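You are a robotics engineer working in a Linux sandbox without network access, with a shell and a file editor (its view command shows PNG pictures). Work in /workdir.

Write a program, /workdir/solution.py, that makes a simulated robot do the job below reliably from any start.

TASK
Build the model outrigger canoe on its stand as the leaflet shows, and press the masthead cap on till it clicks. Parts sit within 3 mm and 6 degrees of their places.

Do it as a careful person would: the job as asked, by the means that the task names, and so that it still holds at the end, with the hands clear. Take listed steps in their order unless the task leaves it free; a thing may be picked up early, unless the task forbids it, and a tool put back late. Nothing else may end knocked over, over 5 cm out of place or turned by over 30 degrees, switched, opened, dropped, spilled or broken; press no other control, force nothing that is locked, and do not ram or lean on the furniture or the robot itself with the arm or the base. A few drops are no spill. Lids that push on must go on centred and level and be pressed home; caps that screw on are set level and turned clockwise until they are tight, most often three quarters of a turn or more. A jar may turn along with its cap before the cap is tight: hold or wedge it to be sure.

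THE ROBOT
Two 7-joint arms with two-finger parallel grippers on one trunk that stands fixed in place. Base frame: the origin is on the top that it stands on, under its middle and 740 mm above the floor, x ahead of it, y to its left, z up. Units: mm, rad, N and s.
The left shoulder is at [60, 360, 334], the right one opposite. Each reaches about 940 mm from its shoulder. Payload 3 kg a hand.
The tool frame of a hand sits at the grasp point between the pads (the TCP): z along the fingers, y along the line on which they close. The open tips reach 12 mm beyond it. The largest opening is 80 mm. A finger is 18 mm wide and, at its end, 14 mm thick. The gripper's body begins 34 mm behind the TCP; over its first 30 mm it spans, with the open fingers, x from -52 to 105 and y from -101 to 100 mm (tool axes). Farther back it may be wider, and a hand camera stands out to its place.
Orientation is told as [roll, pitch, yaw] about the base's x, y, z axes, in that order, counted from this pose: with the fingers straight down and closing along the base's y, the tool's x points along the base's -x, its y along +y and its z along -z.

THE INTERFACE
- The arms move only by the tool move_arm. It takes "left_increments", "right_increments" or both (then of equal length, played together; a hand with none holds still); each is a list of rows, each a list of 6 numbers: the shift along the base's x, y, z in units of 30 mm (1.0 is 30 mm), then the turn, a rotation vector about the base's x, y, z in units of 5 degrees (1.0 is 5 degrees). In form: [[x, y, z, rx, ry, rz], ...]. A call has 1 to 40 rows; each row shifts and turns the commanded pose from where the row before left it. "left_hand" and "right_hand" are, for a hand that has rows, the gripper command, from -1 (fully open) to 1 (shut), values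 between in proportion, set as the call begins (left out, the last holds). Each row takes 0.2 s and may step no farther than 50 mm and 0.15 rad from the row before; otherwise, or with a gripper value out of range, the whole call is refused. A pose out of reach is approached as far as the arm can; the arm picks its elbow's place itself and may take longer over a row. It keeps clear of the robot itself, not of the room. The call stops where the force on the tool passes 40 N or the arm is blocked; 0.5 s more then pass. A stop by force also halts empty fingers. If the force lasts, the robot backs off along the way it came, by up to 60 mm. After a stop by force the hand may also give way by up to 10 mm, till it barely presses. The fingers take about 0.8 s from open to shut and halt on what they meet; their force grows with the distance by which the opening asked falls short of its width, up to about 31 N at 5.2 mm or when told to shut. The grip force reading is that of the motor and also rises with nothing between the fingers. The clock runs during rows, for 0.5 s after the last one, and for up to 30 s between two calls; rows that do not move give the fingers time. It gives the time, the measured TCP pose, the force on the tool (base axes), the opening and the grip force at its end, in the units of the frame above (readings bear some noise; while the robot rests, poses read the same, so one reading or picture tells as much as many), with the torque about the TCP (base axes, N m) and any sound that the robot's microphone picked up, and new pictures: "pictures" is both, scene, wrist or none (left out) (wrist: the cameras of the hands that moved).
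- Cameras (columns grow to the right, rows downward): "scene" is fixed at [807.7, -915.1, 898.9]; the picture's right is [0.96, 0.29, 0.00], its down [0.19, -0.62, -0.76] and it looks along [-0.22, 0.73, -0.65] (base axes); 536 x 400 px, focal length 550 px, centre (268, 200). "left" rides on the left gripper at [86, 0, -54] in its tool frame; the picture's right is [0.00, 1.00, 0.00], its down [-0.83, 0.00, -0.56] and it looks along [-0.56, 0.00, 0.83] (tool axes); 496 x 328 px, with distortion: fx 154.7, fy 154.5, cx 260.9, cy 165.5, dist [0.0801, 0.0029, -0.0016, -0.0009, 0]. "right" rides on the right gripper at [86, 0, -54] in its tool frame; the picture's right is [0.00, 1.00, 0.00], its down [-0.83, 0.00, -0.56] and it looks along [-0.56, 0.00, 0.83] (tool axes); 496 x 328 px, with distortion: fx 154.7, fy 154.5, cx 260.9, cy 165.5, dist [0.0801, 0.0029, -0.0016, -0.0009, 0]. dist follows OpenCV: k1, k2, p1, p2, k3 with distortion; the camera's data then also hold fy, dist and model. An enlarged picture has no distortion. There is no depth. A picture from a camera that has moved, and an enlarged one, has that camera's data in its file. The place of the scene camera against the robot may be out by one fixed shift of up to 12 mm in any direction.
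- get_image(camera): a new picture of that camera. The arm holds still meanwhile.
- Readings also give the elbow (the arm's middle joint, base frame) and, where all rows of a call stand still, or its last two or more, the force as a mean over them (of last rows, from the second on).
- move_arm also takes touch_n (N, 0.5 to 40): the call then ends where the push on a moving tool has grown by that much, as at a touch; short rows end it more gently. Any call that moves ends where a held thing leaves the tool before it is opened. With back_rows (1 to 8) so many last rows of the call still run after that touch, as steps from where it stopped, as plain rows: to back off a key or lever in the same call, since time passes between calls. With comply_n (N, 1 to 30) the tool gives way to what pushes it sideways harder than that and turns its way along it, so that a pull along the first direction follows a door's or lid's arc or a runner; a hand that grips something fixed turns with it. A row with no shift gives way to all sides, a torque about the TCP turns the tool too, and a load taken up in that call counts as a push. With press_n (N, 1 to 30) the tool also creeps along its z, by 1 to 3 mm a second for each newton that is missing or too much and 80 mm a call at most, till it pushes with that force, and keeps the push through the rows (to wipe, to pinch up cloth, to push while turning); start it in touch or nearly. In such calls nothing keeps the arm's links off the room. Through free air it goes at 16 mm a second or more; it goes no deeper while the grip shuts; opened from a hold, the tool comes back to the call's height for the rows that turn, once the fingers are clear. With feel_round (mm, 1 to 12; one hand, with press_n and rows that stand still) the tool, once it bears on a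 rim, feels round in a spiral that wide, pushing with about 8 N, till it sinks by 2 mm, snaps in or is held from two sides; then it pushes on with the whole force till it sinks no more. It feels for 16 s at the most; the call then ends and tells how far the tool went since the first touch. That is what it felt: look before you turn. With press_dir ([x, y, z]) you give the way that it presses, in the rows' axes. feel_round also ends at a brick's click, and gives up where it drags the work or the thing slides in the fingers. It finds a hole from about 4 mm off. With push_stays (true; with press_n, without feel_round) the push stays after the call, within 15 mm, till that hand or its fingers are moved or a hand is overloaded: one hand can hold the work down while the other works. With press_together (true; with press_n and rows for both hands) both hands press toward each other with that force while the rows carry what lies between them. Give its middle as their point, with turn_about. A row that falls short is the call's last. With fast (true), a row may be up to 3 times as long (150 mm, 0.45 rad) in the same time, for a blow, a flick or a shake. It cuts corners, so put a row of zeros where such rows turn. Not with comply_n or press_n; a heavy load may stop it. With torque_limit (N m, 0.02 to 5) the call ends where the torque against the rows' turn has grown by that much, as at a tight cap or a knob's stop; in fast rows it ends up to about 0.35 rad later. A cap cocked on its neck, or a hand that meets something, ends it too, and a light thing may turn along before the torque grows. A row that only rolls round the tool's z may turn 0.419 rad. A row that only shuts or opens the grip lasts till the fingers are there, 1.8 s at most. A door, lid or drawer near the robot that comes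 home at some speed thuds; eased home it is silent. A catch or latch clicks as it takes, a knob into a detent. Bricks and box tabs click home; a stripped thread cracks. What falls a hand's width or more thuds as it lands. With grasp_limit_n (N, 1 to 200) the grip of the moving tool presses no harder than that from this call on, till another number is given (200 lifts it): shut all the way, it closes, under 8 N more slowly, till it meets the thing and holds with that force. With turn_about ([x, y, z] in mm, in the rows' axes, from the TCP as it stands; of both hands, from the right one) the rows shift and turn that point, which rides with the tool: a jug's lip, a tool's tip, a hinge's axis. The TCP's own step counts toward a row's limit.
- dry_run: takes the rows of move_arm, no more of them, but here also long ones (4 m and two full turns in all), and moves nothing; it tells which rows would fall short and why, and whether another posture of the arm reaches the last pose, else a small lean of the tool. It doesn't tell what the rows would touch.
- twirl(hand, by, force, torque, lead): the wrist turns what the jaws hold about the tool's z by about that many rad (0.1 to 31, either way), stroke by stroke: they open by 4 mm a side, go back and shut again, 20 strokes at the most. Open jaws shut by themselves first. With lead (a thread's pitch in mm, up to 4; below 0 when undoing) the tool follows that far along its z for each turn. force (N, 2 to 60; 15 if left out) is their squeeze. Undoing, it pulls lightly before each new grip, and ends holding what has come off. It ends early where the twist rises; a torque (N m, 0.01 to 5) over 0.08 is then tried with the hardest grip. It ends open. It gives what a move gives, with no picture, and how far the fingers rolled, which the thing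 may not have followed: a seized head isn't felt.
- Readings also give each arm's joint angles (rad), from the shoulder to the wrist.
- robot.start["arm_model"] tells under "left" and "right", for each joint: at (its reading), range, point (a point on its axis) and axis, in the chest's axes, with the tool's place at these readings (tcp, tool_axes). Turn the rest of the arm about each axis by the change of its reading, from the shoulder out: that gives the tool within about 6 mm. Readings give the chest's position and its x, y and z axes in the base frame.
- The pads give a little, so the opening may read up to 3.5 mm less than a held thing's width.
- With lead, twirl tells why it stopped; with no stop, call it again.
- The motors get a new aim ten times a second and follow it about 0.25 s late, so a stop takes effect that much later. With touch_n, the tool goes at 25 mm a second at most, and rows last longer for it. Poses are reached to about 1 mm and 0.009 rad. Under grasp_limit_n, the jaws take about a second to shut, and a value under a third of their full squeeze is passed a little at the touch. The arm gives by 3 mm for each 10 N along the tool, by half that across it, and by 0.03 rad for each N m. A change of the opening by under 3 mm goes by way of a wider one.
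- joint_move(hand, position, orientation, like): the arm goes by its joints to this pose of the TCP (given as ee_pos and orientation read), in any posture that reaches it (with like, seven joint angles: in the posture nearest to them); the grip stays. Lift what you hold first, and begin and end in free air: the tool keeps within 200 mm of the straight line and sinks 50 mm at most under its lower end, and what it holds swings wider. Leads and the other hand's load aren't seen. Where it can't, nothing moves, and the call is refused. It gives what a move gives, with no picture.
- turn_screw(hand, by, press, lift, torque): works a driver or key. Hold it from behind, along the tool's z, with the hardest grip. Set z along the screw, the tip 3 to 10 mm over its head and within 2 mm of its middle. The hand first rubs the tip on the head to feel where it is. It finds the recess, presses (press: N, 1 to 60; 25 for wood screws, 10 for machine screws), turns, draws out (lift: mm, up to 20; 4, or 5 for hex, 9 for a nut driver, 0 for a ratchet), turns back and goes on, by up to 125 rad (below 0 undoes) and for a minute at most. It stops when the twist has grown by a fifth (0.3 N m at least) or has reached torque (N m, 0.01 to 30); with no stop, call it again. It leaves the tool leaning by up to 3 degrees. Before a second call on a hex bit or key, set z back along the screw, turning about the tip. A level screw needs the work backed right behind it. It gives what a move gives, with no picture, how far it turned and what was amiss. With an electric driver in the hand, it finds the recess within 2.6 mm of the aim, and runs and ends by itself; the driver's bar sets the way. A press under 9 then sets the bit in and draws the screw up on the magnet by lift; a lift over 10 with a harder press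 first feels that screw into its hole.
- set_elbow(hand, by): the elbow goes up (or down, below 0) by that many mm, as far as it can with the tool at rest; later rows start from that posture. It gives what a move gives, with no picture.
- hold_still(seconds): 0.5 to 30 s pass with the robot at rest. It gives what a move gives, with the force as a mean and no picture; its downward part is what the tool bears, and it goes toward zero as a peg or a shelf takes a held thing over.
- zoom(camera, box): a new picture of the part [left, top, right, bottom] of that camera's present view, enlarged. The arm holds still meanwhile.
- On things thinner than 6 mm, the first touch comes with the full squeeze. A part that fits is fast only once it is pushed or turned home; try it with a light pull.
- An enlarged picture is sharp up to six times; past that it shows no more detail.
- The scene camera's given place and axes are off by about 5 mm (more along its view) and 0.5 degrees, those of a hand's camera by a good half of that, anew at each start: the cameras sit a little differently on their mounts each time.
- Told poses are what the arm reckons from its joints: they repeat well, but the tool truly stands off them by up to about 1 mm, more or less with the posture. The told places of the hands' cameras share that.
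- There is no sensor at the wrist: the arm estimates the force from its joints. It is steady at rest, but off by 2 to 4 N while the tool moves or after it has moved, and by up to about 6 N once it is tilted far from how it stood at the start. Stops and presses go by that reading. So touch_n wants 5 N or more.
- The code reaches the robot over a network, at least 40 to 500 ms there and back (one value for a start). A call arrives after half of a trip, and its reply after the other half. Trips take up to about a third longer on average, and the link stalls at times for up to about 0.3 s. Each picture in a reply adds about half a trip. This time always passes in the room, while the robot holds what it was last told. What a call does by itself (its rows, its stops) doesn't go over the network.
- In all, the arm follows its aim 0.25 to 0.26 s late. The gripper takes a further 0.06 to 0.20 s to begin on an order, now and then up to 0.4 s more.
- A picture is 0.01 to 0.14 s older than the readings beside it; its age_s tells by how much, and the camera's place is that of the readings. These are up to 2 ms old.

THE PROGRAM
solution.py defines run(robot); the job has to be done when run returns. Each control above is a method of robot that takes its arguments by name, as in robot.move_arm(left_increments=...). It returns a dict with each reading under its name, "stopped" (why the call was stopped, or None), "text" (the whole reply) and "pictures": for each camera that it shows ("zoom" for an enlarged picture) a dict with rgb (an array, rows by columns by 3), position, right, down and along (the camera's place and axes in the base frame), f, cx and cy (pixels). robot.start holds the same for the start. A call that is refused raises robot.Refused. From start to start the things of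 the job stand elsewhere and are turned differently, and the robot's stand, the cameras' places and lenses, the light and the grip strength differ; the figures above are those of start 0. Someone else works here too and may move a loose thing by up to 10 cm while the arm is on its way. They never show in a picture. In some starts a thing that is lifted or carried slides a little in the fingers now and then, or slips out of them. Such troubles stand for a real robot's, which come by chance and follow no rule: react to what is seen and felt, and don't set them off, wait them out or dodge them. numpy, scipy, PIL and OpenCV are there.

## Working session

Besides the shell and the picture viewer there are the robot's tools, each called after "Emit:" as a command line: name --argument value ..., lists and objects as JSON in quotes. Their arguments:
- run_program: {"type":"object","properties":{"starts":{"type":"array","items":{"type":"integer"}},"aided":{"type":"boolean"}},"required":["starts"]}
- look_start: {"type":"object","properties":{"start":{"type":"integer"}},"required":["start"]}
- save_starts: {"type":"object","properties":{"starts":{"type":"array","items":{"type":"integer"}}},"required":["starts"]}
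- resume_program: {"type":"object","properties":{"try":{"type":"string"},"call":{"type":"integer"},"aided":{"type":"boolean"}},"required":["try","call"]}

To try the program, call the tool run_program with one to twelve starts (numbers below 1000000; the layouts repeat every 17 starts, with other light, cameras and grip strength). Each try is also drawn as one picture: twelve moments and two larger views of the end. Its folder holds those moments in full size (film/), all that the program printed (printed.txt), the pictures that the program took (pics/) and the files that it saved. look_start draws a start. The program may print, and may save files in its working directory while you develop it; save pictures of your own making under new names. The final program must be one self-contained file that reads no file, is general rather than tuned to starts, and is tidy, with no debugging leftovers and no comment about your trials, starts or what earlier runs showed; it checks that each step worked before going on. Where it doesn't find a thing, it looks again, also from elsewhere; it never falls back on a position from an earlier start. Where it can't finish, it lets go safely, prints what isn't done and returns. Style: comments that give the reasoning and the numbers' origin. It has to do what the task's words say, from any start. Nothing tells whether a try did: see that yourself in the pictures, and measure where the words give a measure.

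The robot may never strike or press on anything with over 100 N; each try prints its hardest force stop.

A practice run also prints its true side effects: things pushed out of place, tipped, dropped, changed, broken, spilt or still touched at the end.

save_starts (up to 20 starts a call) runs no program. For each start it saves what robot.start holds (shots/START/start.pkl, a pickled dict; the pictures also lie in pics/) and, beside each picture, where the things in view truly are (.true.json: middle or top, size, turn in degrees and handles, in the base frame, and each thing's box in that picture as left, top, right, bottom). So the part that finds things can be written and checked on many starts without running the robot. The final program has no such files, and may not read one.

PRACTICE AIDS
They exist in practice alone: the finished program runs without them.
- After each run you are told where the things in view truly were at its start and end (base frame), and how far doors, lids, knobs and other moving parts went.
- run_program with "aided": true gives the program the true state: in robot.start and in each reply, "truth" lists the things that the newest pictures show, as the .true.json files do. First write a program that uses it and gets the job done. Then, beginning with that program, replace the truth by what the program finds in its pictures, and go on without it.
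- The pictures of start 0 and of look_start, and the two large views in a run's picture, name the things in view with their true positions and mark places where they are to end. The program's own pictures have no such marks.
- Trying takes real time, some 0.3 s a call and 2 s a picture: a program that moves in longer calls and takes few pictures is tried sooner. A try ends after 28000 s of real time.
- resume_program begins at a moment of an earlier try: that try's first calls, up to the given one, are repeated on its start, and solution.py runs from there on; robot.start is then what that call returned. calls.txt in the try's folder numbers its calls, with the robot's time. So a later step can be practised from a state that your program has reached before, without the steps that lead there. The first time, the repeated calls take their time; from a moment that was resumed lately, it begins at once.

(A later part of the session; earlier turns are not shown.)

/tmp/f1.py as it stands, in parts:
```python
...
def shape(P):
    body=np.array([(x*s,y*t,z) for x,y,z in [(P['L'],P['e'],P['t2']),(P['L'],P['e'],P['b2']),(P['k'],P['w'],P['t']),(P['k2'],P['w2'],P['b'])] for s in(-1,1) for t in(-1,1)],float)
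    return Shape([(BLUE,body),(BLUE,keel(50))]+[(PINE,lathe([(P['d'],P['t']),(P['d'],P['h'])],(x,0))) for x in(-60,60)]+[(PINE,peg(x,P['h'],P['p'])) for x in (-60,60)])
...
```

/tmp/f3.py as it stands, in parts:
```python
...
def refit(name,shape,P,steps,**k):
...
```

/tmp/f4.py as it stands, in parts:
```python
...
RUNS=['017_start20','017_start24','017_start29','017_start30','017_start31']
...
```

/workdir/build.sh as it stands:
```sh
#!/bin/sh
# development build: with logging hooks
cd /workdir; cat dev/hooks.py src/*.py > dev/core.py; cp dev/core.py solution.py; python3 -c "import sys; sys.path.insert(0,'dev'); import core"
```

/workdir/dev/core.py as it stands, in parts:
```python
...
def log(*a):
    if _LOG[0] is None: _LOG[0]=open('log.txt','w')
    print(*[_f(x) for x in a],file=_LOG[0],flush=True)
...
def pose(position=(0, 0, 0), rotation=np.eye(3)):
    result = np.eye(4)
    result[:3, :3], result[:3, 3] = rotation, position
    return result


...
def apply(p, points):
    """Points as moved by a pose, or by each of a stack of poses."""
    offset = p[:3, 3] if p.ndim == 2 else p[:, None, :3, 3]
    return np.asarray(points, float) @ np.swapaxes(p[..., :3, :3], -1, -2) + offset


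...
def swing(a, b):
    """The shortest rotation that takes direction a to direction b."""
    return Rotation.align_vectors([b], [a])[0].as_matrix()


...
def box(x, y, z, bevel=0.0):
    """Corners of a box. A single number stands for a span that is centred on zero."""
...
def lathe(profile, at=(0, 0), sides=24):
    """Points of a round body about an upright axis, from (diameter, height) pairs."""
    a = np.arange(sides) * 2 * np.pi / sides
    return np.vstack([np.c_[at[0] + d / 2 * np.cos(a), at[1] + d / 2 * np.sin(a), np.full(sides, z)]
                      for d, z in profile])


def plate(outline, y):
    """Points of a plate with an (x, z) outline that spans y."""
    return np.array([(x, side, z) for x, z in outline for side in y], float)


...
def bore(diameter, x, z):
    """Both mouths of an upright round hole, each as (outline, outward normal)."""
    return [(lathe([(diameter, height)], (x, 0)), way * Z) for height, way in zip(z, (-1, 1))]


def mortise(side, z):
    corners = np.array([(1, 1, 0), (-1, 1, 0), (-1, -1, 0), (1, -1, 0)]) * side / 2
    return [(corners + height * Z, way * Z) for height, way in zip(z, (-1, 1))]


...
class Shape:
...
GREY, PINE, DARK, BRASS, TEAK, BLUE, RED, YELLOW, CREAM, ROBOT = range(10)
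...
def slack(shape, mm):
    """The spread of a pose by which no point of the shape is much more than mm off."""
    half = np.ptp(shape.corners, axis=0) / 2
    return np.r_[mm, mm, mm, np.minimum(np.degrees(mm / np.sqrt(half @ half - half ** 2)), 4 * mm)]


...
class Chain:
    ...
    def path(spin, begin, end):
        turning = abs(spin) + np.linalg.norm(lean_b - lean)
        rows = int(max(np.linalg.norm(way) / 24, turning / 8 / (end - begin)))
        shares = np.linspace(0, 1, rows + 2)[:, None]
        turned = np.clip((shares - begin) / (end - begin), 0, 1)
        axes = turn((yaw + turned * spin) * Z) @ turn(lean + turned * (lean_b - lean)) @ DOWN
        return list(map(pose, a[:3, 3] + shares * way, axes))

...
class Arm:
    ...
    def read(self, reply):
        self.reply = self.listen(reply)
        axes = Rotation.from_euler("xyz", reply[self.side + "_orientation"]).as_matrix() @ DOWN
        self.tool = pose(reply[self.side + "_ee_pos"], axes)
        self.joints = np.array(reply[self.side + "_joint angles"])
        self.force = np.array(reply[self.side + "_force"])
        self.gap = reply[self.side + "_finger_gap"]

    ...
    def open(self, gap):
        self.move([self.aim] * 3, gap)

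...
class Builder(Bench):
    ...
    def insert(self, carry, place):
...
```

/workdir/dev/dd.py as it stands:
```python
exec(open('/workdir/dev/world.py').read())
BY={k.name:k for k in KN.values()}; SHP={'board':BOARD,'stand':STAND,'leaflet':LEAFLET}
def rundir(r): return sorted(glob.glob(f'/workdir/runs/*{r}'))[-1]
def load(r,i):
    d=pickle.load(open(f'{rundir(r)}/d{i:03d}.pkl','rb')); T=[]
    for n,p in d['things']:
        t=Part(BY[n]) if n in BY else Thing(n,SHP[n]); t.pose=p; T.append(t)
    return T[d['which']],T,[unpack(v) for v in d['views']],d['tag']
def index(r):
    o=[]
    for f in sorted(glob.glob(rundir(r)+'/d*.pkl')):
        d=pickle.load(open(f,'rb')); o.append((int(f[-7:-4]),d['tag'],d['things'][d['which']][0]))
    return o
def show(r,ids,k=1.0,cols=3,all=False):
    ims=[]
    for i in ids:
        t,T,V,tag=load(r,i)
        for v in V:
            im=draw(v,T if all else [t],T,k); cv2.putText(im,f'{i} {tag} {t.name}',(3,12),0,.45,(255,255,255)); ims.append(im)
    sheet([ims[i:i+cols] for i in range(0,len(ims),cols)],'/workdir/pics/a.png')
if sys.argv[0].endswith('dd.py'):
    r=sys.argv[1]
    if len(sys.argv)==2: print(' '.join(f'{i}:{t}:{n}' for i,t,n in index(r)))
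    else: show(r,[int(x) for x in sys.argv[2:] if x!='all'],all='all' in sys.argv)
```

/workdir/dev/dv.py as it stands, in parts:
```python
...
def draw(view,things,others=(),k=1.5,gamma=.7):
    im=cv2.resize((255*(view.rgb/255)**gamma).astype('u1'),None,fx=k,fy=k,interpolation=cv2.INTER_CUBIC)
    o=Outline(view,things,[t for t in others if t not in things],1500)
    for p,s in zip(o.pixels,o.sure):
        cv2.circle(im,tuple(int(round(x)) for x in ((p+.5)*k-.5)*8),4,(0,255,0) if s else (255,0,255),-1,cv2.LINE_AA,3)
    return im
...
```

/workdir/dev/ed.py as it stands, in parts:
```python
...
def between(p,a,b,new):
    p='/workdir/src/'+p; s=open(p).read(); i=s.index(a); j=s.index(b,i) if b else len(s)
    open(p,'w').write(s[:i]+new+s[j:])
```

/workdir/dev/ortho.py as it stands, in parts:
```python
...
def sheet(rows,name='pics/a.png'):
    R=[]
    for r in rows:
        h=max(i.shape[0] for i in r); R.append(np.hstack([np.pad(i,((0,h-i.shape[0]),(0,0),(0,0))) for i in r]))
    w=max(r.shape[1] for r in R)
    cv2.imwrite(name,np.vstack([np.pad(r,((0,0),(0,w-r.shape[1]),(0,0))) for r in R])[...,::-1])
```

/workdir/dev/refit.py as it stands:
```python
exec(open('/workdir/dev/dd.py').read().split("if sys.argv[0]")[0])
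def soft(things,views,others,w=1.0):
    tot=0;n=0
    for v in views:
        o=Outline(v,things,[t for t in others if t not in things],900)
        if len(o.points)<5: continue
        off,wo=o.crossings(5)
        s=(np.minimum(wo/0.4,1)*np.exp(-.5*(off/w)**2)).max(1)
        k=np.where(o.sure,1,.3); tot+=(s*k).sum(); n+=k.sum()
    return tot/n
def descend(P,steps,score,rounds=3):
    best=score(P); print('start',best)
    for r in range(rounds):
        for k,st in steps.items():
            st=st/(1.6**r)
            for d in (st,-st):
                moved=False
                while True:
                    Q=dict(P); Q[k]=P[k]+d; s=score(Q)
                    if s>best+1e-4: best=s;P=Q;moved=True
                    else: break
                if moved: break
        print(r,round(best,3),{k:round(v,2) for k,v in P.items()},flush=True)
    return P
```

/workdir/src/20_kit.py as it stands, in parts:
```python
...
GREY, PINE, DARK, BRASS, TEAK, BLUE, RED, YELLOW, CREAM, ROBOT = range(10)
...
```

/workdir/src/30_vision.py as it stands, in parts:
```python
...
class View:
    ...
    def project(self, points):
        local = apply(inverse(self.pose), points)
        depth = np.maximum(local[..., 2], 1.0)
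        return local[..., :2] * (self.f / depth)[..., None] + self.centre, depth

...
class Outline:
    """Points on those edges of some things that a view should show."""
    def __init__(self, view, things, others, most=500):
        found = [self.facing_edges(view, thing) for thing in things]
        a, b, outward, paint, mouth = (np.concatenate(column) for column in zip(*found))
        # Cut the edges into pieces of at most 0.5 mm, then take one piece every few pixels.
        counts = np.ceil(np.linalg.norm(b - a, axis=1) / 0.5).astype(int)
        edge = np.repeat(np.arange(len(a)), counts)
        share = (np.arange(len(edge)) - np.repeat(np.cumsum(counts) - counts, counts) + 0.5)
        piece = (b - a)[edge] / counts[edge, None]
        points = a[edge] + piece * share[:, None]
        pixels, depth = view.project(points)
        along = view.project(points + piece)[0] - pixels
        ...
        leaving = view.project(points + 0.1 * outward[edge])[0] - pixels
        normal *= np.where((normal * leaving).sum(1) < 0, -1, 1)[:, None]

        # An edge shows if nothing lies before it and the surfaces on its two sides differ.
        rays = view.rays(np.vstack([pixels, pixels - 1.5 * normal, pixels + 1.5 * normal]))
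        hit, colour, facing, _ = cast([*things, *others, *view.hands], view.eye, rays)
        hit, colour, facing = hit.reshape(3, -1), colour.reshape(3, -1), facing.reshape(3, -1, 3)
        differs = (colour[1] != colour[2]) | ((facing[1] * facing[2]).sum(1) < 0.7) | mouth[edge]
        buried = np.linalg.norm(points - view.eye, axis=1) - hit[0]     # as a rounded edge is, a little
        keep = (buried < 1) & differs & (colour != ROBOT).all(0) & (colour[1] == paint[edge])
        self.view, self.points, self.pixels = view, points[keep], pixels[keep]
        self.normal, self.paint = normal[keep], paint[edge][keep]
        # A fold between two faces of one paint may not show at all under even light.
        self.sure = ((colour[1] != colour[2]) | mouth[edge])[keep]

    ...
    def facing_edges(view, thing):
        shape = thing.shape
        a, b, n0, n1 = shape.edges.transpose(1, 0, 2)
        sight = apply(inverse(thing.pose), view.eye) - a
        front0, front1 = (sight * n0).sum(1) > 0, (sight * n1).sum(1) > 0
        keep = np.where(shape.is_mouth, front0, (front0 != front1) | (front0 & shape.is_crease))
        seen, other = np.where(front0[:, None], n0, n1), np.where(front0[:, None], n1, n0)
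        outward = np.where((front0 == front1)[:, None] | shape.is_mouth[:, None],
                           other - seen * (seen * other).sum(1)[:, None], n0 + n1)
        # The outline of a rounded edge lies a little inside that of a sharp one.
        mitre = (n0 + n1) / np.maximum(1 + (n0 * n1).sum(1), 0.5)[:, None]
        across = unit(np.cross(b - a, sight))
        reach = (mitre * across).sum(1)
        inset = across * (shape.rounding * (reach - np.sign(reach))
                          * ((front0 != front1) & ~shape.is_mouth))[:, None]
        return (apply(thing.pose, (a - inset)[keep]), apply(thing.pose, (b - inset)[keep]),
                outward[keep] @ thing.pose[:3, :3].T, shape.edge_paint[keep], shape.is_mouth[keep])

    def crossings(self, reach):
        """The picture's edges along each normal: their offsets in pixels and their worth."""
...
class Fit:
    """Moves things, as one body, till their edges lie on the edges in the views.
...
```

View /workdir/pics/a.png

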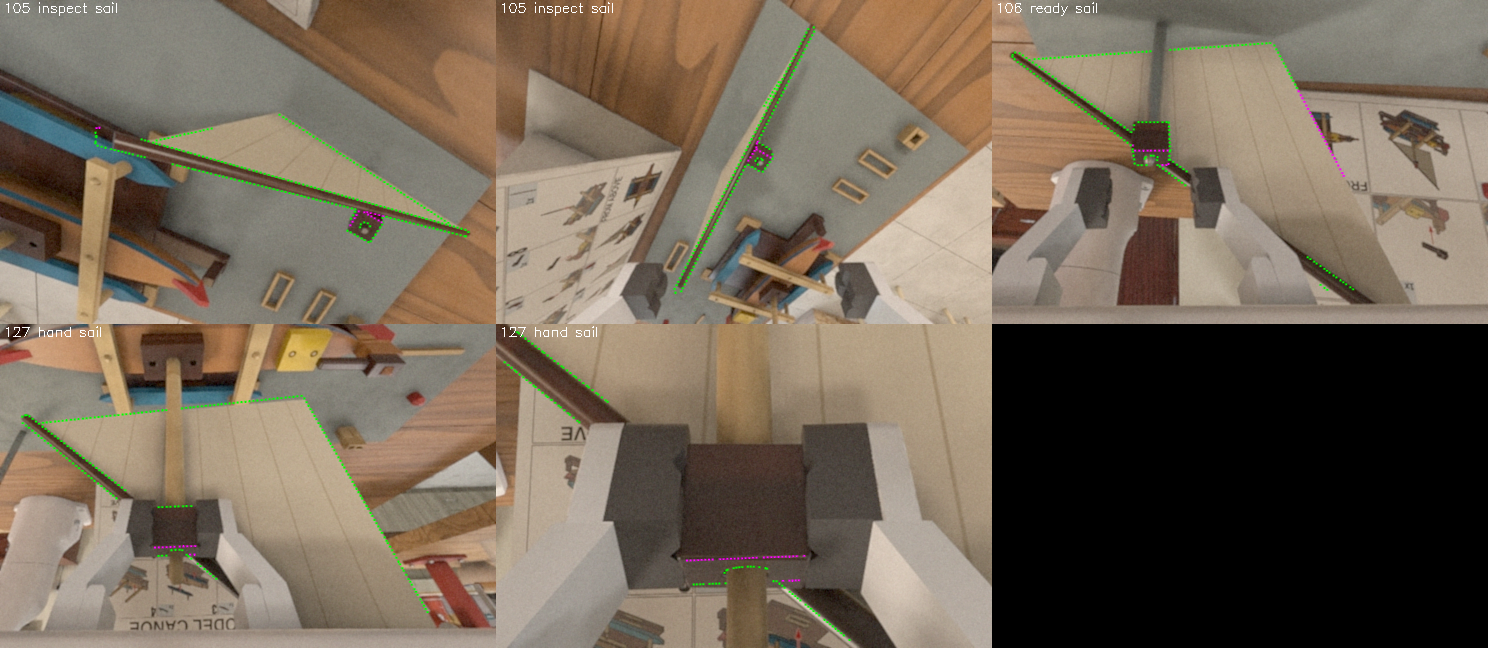

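```bash
cd /workdir && python3 - <<'E'
import sys; sys.path.insert(0,'dev'); from ed import *
sub('30_vision.py',"""        buried = np.linalg.norm(points - view.eye, axis=1) - hit[0]     # as a rounded edge is, a little
        keep = (buried < 1) & differs & (colour != ROBOT).all(0) & (colour[1] == paint[edge])
        self.view, self.points, self.pixels = view, points[keep], pixels[keep]
        self.normal, self.paint = normal[keep], paint[edge][keep]
""","""        keep = ((hit[0] > np.linalg.norm(points - view.eye, axis=1) - 0.4) & differs
                & (colour != ROBOT).all(0) & (colour[1] == paint[edge]))
        self.view, self.points = view, (points - inset[edge])[keep]
        self.pixels = view.project(self.points)[0]
        self.normal, self.paint = normal[keep], paint[edge][keep]
""","a, b, outward, paint, mouth = (","a, b, outward, inset, paint, mouth = (",
"""        return (apply(thing.pose, (a - inset)[keep]), apply(thing.pose, (b - inset)[keep]),
                outward[keep] @ thing.pose[:3, :3].T, shape.edge_paint[keep], shape.is_mouth[keep])
""","""        axes = thing.pose[:3, :3].T
        return (apply(thing.pose, a[keep]), apply(thing.pose, b[keep]), outward[keep] @ axes,
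                inset[keep] @ axes, shape.edge_paint[keep], shape.is_mouth[keep])
""")
E
./build.sh; cat > /tmp/f5.py <<'E'
exec(open('/tmp/f4.py').read().rsplit("if __name__",1)[0])
_s=sail
def sail(P):
    Q=dict(P); k=161.2/211; Q['px']=-108+P['e']; Q['pz']=P['pz']-k*P['e']; Q['tx']=103-P['g']; Q['tz']=P['tz']+k*P['g']; return _s(Q)
P=dict(e=5,g=0,tz=-71,pz=90.2,yy=11.3,yd=5.9,ax=94,az=-68.4,bx=-100,cx=-97.5,cz=-87,cy=11,a=18,y0=-9,y1=9,z0=0,z1=16,d=6.4,r=1.)
if sys.argv[1]=='b': P.update(a=17.6,y0=-8.5,y1=9.4,r=.5)
refit('sail',sail,P,dict(r=.3,a=.2,y0=.3,y1=.3,z1=.3,z0=.3,yy=.3,cy=.3,yd=.2,tz=.4,pz=.4,az=.5,cz=.5,bx=.5,cx=.5,d=.2,e=1.5,g=1.5))
E
(timeout 570 python3 /tmp/f5.py a > /tmp/o1 2>&1 &  timeout 570 python3 /tmp/f5.py b > /tmp/o2 2>&1; wait); cat /tmp/o1 /tmp/o2
```

```text
== sail 18
start 0.856330411730598
0 0.884 {'e': 2.0, 'g': 1.5, 'tz': -70.2, 'pz': 90.2, 'yy': 10.7, 'yd': 5.9, 'ax': 94, 'az': -68.4, 'bx': -100, 'cx': -98.0, 'cz': -88.5, 'cy': 11.3, 'a': 17.8, 'y0': -8.7, 'y1': 9, 'z0': 0, 'z1': 16, 'd': 6.0, 'r': 0.7}
1 0.894 {'e': 2.0, 'g': -1.31, 'tz': -70.2, 'pz': 90.2, 'yy': 10.51, 'yd': 5.9, 'ax': 94, 'az': -68.4, 'bx': -100.31, 'cx': -97.38, 'cz': -88.19, 'cy': 11.49, 'a': 17.8, 'y0': -8.7, 'y1': 9, 'z0': 0, 'z1': 16, 'd': 6.0, 'r': 0.14}
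== sail 18
start 0.8637241286613144
0 0.888 {'e': 3.5, 'g': -1.5, 'tz': -70.2, 'pz': 90.2, 'yy': 10.7, 'yd': 5.9, 'ax': 94, 'az': -68.4, 'bx': -100, 'cx': -97.5, 'cz': -88.0, 'cy': 11.3, 'a': 17.6, 'y0': -8.5, 'y1': 9.4, 'z0': 0, 'z1': 16, 'd': 5.2, 'r': 0.5}
1 0.897 {'e': 2.56, 'g': -0.56, 'tz': -70.2, 'pz': 90.45, 'yy': 10.51, 'yd': 5.9, 'ax': 94, 'az': -68.4, 'bx': -100, 'cx': -97.81, 'cz': -88.0, 'cy': 11.3, 'a': 17.6, 'y0': -8.5, 'y1': 9.03, 'z0': 0, 'z1': 16, 'd': 4.82, 'r': 0.13}
```

```bash
cd /workdir && cat > /tmp/f6.py <<'E'
exec(open('/tmp/f5.py').read().split("P=dict(e=5")[0])
P={'e': 2.3, 'g': -1, 'tz': -70.2, 'pz': 90.3, 'yy': 10.5, 'yd': 6, 'ax': 94, 'az': -68.4, 'bx': -100, 'cx': -97.5, 'cz': -88, 'cy': 11.3, 'a': 17.8, 'y0': -8.7, 'y1': 9, 'z0': 0, 'z1': 16, 'd': 6.3, 'r': 0.2}
sh=sail(P); ims=[]
for r,ids in (('017_start24',(105,106)),('017_start24',(108,)),('017_start24',(127,))):
    t,T,V,_=load(r,ids[0])
    for i in ids[1:]: V+=load(r,i)[2]
    t.shape=sh; f=Fit([t],V,T,slack(sh,1),pose(t.pose[:3,3],t.pose[:3,:3])); print(f.score,f.change,np.sqrt(np.diag(f.covariance)))
    for v in V[-3 if len(ids)>1 else -1:]:
        px=v.project(apply(t.pose,box(30,30,(-4,24))))[0]; c=px.mean(0); s=np.ptp(px,axis=0).max()*.8; k=480/s
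        im=draw(v,[t],T,k,.55); ims.append(cv2.getRectSubPix(im,(480,400),tuple(c*k)))
sheet([ims[:3],ims[3:]],'/workdir/pics/a.png')
E
python3 /tmp/f6.py
```

```text
0.9764909744262695 [ 0.3   0.42 -0.31  0.15  0.11  0.1 ] [0.21 0.22 0.23 0.14 0.11 0.14]
0.9577288627624512 [-0.68  0.51  0.21  0.81  0.57 -0.4 ] [0.16 0.35 0.11 0.22 0.1  0.23]
0.9485907554626465 [-0.77  0.6   0.24  0.91  0.58 -0.43] [0.17 0.36 0.13 0.22 0.1  0.25]
```

View /workdir/pics/a.png

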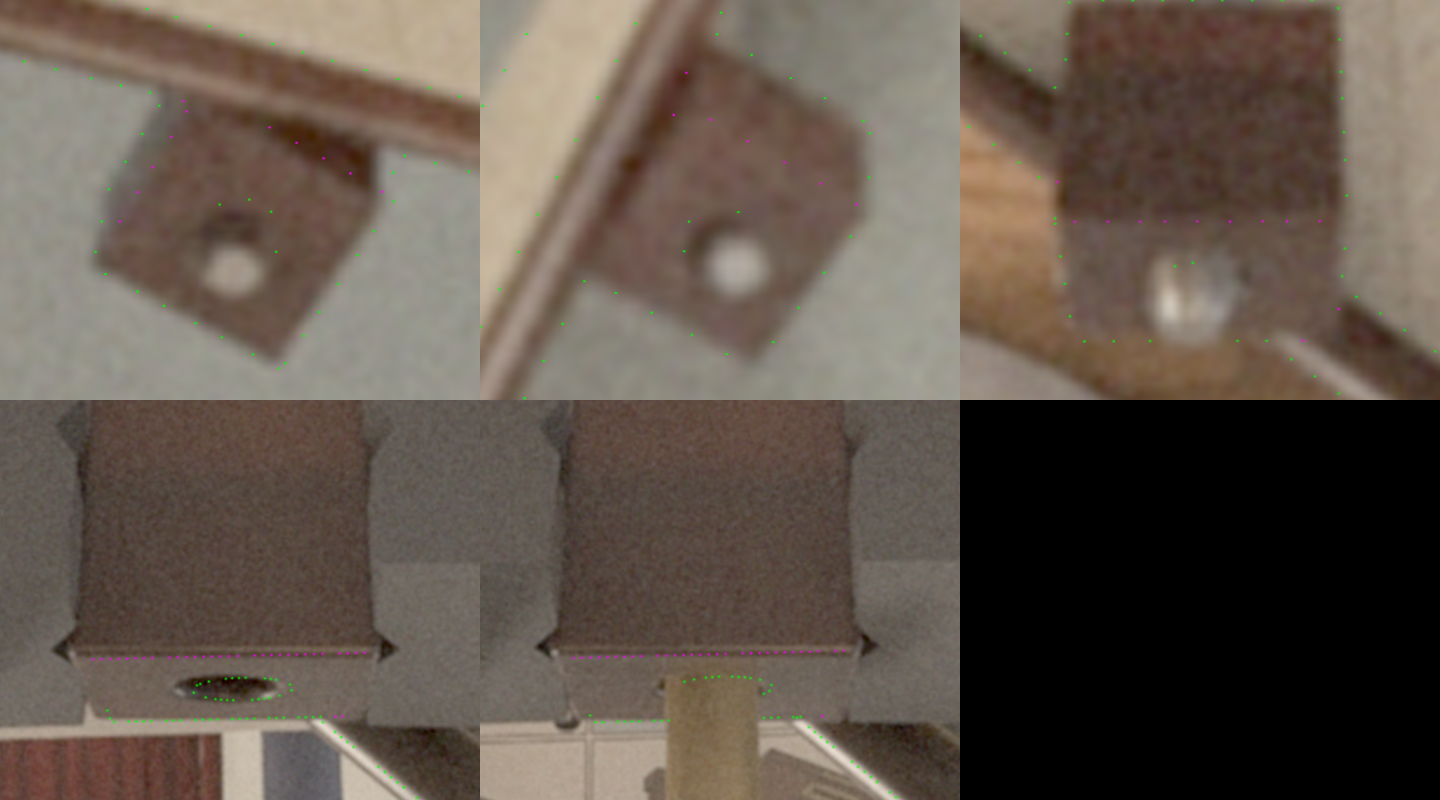

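```bash
cd /workdir && cat > /tmp/f7.py <<'E'
exec(open('/tmp/f4.py').read().rsplit("if __name__",1)[0])
def sail(P):
    k=160.5/211; d=np.array([P['dx'],P['dy'],P['dz']])
    tack,peak=np.array([103-P['g'],P['yy'],P['tz']+k*P['g']]),np.array([-108+P['e'],P['yy'],P['pz']-k*P['e']])
    yard=lathe([(P['yd'],0),(P['yd'],np.linalg.norm(peak-tack))],sides=16)@swing(Z,peak-tack).T
    cloth=plate([(P['ax'],P['az']),(P['bx'],83),(P['cx'],P['cz'])],(P['cy']-.6,P['cy']+.6))
    return Shape([(DARK,box(P['a'],P['b'],(0,P['z1']))),(DARK,yard+tack+d),(CREAM,cloth+d)],bore(6.3,0,(0,P['z1'])),P['r'])
_soft=soft
def soft(things,views,others,w=1.0):
    tot=0;n=0
    for v in views:
        o=Outline(v,things,[t for t in others if t not in things],900)
        if len(o.points)<5: continue
        off,wo=o.crossings(5)
        s=(np.minimum(wo/0.4,1)*np.exp(-.5*(off/1.2)**2)).max(1)
        near=np.linalg.norm(o.points-apply(things[0].pose,8*Z),axis=1)<16
        k=np.where(o.sure,1,.5)*np.where(near,4,1); tot+=(s*k).sum(); n+=k.sum()
    return tot/n
if __name__=='__main__':
  P=dict(dx=0,dy=0,dz=0,e=2.3,g=-1,tz=-70.2,pz=90.3,yy=10.7,yd=6,ax=94,az=-68.4,bx=-100,cx=-97.5,cz=-88,cy=11.2,a=17.8,b=17.8,z1=16,r=.4)
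  if sys.argv[1]=='b': P.update(dx=-.8,dy=.5,a=18,b=18,yy=11,cy=11)
  refit('sail',sail,P,dict(dx=.4,dz=.3,dy=.4,r=.3,a=.2,b=.2,z1=.2,yy=.3,cy=.3,tz=.4,pz=.4,az=.5,cz=.5,bx=.5,cx=.5,e=1.5))
E
(timeout 570 python3 /tmp/f7.py a > /tmp/o1 2>&1 &  timeout 570 python3 /tmp/f7.py b > /tmp/o2 2>&1; wait); cat /tmp/o1 /tmp/o2
```

```text
== sail 18
start 0.8722573060391352
0 0.876 {'dx': 0, 'dy': 0, 'dz': -0.3, 'e': 2.3, 'g': -1, 'tz': -70.2, 'pz': 90.3, 'yy': 10.4, 'yd': 6, 'ax': 94, 'az': -68.4, 'bx': -100, 'cx': -97.5, 'cz': -87.5, 'cy': 11.2, 'a': 17.6, 'b': 17.8, 'z1': 16, 'r': 0.1}
1 0.879 {'dx': 0, 'dy': 0.25, 'dz': -0.3, 'e': 2.3, 'g': -1, 'tz': -70.2, 'pz': 90.3, 'yy': 10.4, 'yd': 6, 'ax': 94, 'az': -68.4, 'bx': -100, 'cx': -97.5, 'cz': -87.5, 'cy': 11.2, 'a': 17.6, 'b': 17.8, 'z1': 16, 'r': 0.29}
== sail 18
start 0.8441450811107294
0 0.868 {'dx': -0.4, 'dy': -0.3, 'dz': -0.3, 'e': 2.3, 'g': -1, 'tz': -69.8, 'pz': 90.7, 'yy': 10.4, 'yd': 6, 'ax': 94, 'az': -67.9, 'bx': -100, 'cx': -97.5, 'cz': -87.5, 'cy': 11.3, 'a': 18, 'b': 18, 'z1': 16, 'r': 0.4}
1 0.876 {'dx': -0.15, 'dy': -0.05, 'dz': -0.3, 'e': 2.3, 'g': -1, 'tz': -69.8, 'pz': 90.7, 'yy': 10.4, 'yd': 6, 'ax': 94, 'az': -67.9, 'bx': -100, 'cx': -97.81, 'cz': -87.81, 'cy': 11.3, 'a': 18, 'b': 17.88, 'z1': 16, 'r': 0.4}
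```

```bash
cd /workdir && python3 - <<'E'
import glob,re
for f in sorted(glob.glob('runs/01[3-7]_*/log.txt')):
    part=None; prev=''
    for l in open(f):
        if l.startswith('====='): part=l.split()[1]
        m=re.match(r'in hand (\d) ([\d.]+) (\d+) \((.*)\) (.*)',l)
        if m:
            c=[float(x) for x in m[4].split()]
            if max(abs(c[0]),abs(c[2]))>1.2 or abs(c[4])>3.5 or float(m[2])<.6: print(f[5:16],part,l.strip()[8:],'| after',prev[:14])
        if not l.startswith(('   #','in hand','   !')): prev=l.strip()
E
grep -il "slid\|slip" runs/*/*.txt | head
```

```text
Traceback (most recent call last):
  File "<stdin>", line 8, in <module>
ValueError: could not convert string to float: '0.08)'
```

```bash
cd /workdir && python3 - <<'E'
import glob,re
for f in sorted(glob.glob('runs/01[5-7]_*/log.txt')):
    part=None; prev=''
    for l in open(f):
        if l.startswith('====='): part=l.split()[1]
        m=re.match(r'in hand (\d) ([\d.]+) (\d+) \(([^)]*)\) (.*)',l)
        if m:
            c=[float(x) for x in m[4].split()]
            if max(abs(c[0]),abs(c[2]))>1.3 or abs(c[4])>4 or float(m[2])<.55: print(f[5:16],part,l.strip()[8:],'|',prev[:7])
        if not l.startswith(('   #','in hand','   !')): prev=l.strip()
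E
grep -il "slid\|slip" runs/*/*.txt | head -3
```

```text
017_start20 seat 1 0.89 165 (0.35 0.27 -1.88 1.04 0.42 -0.38) 33.50 | gripped
017_start20 tiller 9 0.73 52 (1.64 0.14 0.44 -0.11 -0.19 -0.54) 12.40 | gripped
017_start20 tiller 1 0.77 42 (-1.41 -0.04 -0.78 -0.14 -0.71 0.13) 12.40 | down (1
017_start20 cap 4 0.90 81 (1.56 -0.65 -2.23 0.35 1.85 -1.82) 13.80 | gripped
017_start21 mast 1 0.95 146 (0.22 0.19 -1.37 -0.31 0.09 0.31) 31.90 | gripped
017_start21 rudder 1 0.44 4 (0.12 -0.01 -0.16 0.01 -0.24 -0.02) 11.50 | down (0
017_start21 tiller 4 0.65 71 (-5.86 -0.02 4.98 0.08 2.52 0.21) 12.60 | gripped
017_start21 tiller 9 0.66 70 (-6.21 -0.00 5.27 0.02 2.46 0.04) 12.60 | gripped
017_start21 tiller 1 0.54 43 (-0.03 -0.05 0.02 0.07 -0.03 0.04) 12.60 | gripped
017_start21 tiller 4 0.82 42 (1.48 0.01 -5.30 -0.01 8.54 -0.02) 12.60 | felt (-
017_start21 tiller 9 0.84 58 (2.76 0.00 -6.74 0.03 10.6 -0.14) 12.60 | felt (-
017_start21 tiller 4 0.80 38 (4.23 -0.05 -2.68 0.04 -2.76 0.01) 12.60 | felt (3
017_start21 tiller 1 0.32 124 (0.21 0.42 -0.06 -0.39 -2.02 1.02) 12.90 | gripped
017_start21 tiller 4 0.49 102 (-4.16 -0.20 -3.80 0.18 4.69 2.49) 12.90 | gripped
017_start21 tiller 9 0.51 100 (-6.10 -0.28 -2.50 0.19 4.47 2.55) 12.90 | gripped
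017_start24 tiller 4 0.66 73 (-4.81 0.02 4.46 -0.08 2.98 -0.43) 12.50 | gripped
017_start24 tiller 9 0.66 71 (-5.15 0.05 4.75 -0.08 2.93 -0.48) 12.50 | gripped
017_start24 tiller 9 0.83 32 (-5.13 0.02 3.16 0.01 10.1 -0.11) 12.50 | seated 
017_start24 tiller 1 0.52 36 (-1.02 0.00 -1.45 0.00 -2.20 -0.00) 12.50 | down (1
017_start24 tiller 4 0.67 54 (-1.03 0.00 -2.38 -0.02 0.38 0.06) 12.50 | down (1
017_start24 tiller 9 0.81 22 (-4.78 0.00 -7.18 -0.02 -9.54 0.11) 12.50 | down (1
017_start24 tiller 4 0.81 47 (9.14 -0.01 -3.22 0.00 0.72 -0.05) 12.50 | felt (1
017_start29 rudder 9 0.73 85 (-2.92 -0.04 0.27 0.20 -8.76 -0.76) 11.30 | gripped
017_start30 tiller 1 0.70 73 (0.78 -0.22 0.46 0.03 4.78 -0.16) 12.80 | gripped
017_start30 tiller 1 0.65 56 (-0.55 0.11 -0.65 -0.05 -4.59 0.13) 12.80 | seated 
017_start30 cap 1 0.38 28 (-1.38 0.01 -1.76 -0.00 -1.38 -0.00) 14.40 | gripped
017_start30 cap 1 0.35 28 (-1.29 0.05 -1.65 -0.01 -1.27 -0.01) 14.10 | gripped
017_start30 cap 1 0.40 28 (-0.92 -0.07 -1.19 0.02 -0.92 0.01) 14.10 | gripped
017_start30 cap 1 0.35 28 (-0.94 0.01 -1.20 -0.00 -0.90 -0.00) 14.10 | gripped
017_start31 mast 1 0.50 109 (0.10 -0.02 -0.14 0.03 -2.03 0.03) 47.30 | down (-
```

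```bash
cd /workdir && python3 - <<'E'
import sys; sys.path.insert(0,'dev'); from ed import *
between('20_kit.py','    tack, peak = np.array([103','\n\ndef cap_shape','''    tack, peak = np.array([104, 10.5, -71.2]), np.array([-105.7, 10.5, 88.4])
    yard = lathe([(6, 0), (6, np.linalg.norm(peak - tack))], sides=16) @ swing(Z, peak - tack).T
    cloth = plate([(94, -68.5), (-100, 82.7), (-97.7, -88)], (10.8, 12))
    return Shape([(DARK, box(17.8, 17.8, (0, 16))), (DARK, yard + tack), (CREAM, cloth)],
                 bore(6.4, 0, (0, 16)))
''')
E
./build.sh; cat > /tmp/f8.py <<'E'
exec(open('/tmp/f4.py').read().rsplit("if __name__",1)[0])
RUNS+=['017_start21']
if sys.argv[1]=='a':
    refit('mast block',lambda P:Shape([(DARK,box(48,32,(0,18)))],bore(P['d'],-16,(0,18))+bore(P['D'],0,(0,18))+bore(P['d'],16,(0,18)),P['r']),dict(r=.8,d=6.1,D=10.6),dict(r=.25))
    refit('cap',lambda P:Shape([(RED,lathe([(15,0),(15,P['h']),(P['t'],P['H'])],sides=32))],bore(P['d'],0,(0,)),P['r']),dict(r=.6,d=8,h=13,t=6,H=18),dict(r=.25,d=.3,h=.3,t=.5))
    def rud(P):
        pin=np.vstack([box(6,6,(-11.8,0)),box(4.4,4.4,(-13,-11.8))]); ten=np.vstack([box(P['t'],P['t'],(20,P['th'])),box(P['tt'],P['tt'],(P['th'],38))])
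        blade=plate([(P['x0'],0),(P['x0'],-33),(-36,-33),(-36,P['z1']),(-18,P['z2'])],(-P['w'],P['w']))
        return Shape([(TEAK,box((-18,6),12,(0,20))),(TEAK,pin),(TEAK,ten),(RED,blade)],(),P['r'])
    refit('rudder',rud,dict(r=.8,t=6,th=34.5,tt=1.2,x0=-9.6,z1=-14,z2=3.7,w=3),dict(r=.3,t=.2,th=.5,tt=.5))
else:
    refit('tiller',lambda P:Shape([(DARK,box((P['L0'],P['L1']),P['W'],(0,P['H']))),(DARK,box((11,P['E']),P['w'],(P['a'],P['b']),P['c']))],mortise(P['m'],(0,P['H'])),P['r']),dict(r=.55,L0=-11,L1=11,W=13,E=48,H=13,w=8,a=0,b=8,c=1.5,m=6.6),dict(r=.25,m=.3,c=.4,w=.3,a=.4,b=.4,H=.3,L0=.3,L1=.3,E=.3,W=.2))
E
(timeout 570 python3 /tmp/f8.py a > /tmp/o1 2>&1 &  timeout 570 python3 /tmp/f8.py b > /tmp/o2 2>&1; wait); grep -v '^0' /tmp/o1 /tmp/o2 -h; for r in 20 21 24 29 30 31; do python3 dev/dd.py 017_start$r | tr ' ' '\n' | grep -E "hand:tiller" | head -1; done
```

```text
== mast block 18
start 0.7349236266642196
1 0.744 {'r': 0.55, 'd': 6.1, 'D': 10.6}
Traceback (most recent call last):
  File "/tmp/f8.py", line 5, in <module>
    refit('cap',lambda P:Shape([(RED,lathe([(15,0),(15,P['h']),(P['t'],P['H'])],sides=32))],bore(P['d'],0,(0,)),P['r']),dict(r=.6,d=8,h=13,t=6,H=18),dict(r=.25,d=.3,h=.3,t=.5))
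    ~~~~~^^^^^^^^^^^^^^^^^^^^^^^^^^^^^^^^^^^^^^^^^^^^^^^^^^^^^^^^^^^^^^^^^^^^^^^^^^^^^^^^^^^^^^^^^^^^^^^^^^^^^^^^^^^^^^^^^^^^^^^^^^^^^^^^^^^^^^^^^^^^^^^^^^^^^^^^^^^^^^^^^^^^^^^
  File "<string>", line 18, in refit
  File "<string>", line 16, in gather
IndexError: list index out of range
== tiller 27
start 0.6716117133345655
1 0.684 {'r': 1.05, 'L0': -11, 'L1': 11, 'W': 13, 'E': 47.81, 'H': 13, 'w': 8, 'a': 0.25, 'b': 8, 'c': 1.5, 'm': 6.6}
67:hand:tiller
75:hand:tiller
74:hand:tiller
77:hand:tiller
70:hand:tiller
75:hand:tiller
```

```bash
cd /workdir && cat > /tmp/g1.py <<'E'
exec(open('/workdir/dev/refit.py').read())
ims=[]
for r,i in (('20',67),('21',75),('30',70)):
    r='017_start'+r
    t,T,V,_=load(r,i-2); t2,T2,V2,_=load(r,i-1); f=Fit([t],V+V2,T,slack(t.shape,1)); print(f.score,f.count)
    ims.append(draw(V2[0],[t],T,1,.5))
for r,i in (('20',67),('21',75),('30',70)):
    t,T,V,_=load('017_start'+r,i); ims.append(draw(V[0],[t],T,1,.5))
sheet([ims[:3],ims[3:]],'/workdir/pics/a.png')
E
python3 /tmp/g1.py
```

```text
0.9464403390884399 543
0.9160231351852417 495
0.9454503655433655 467
```

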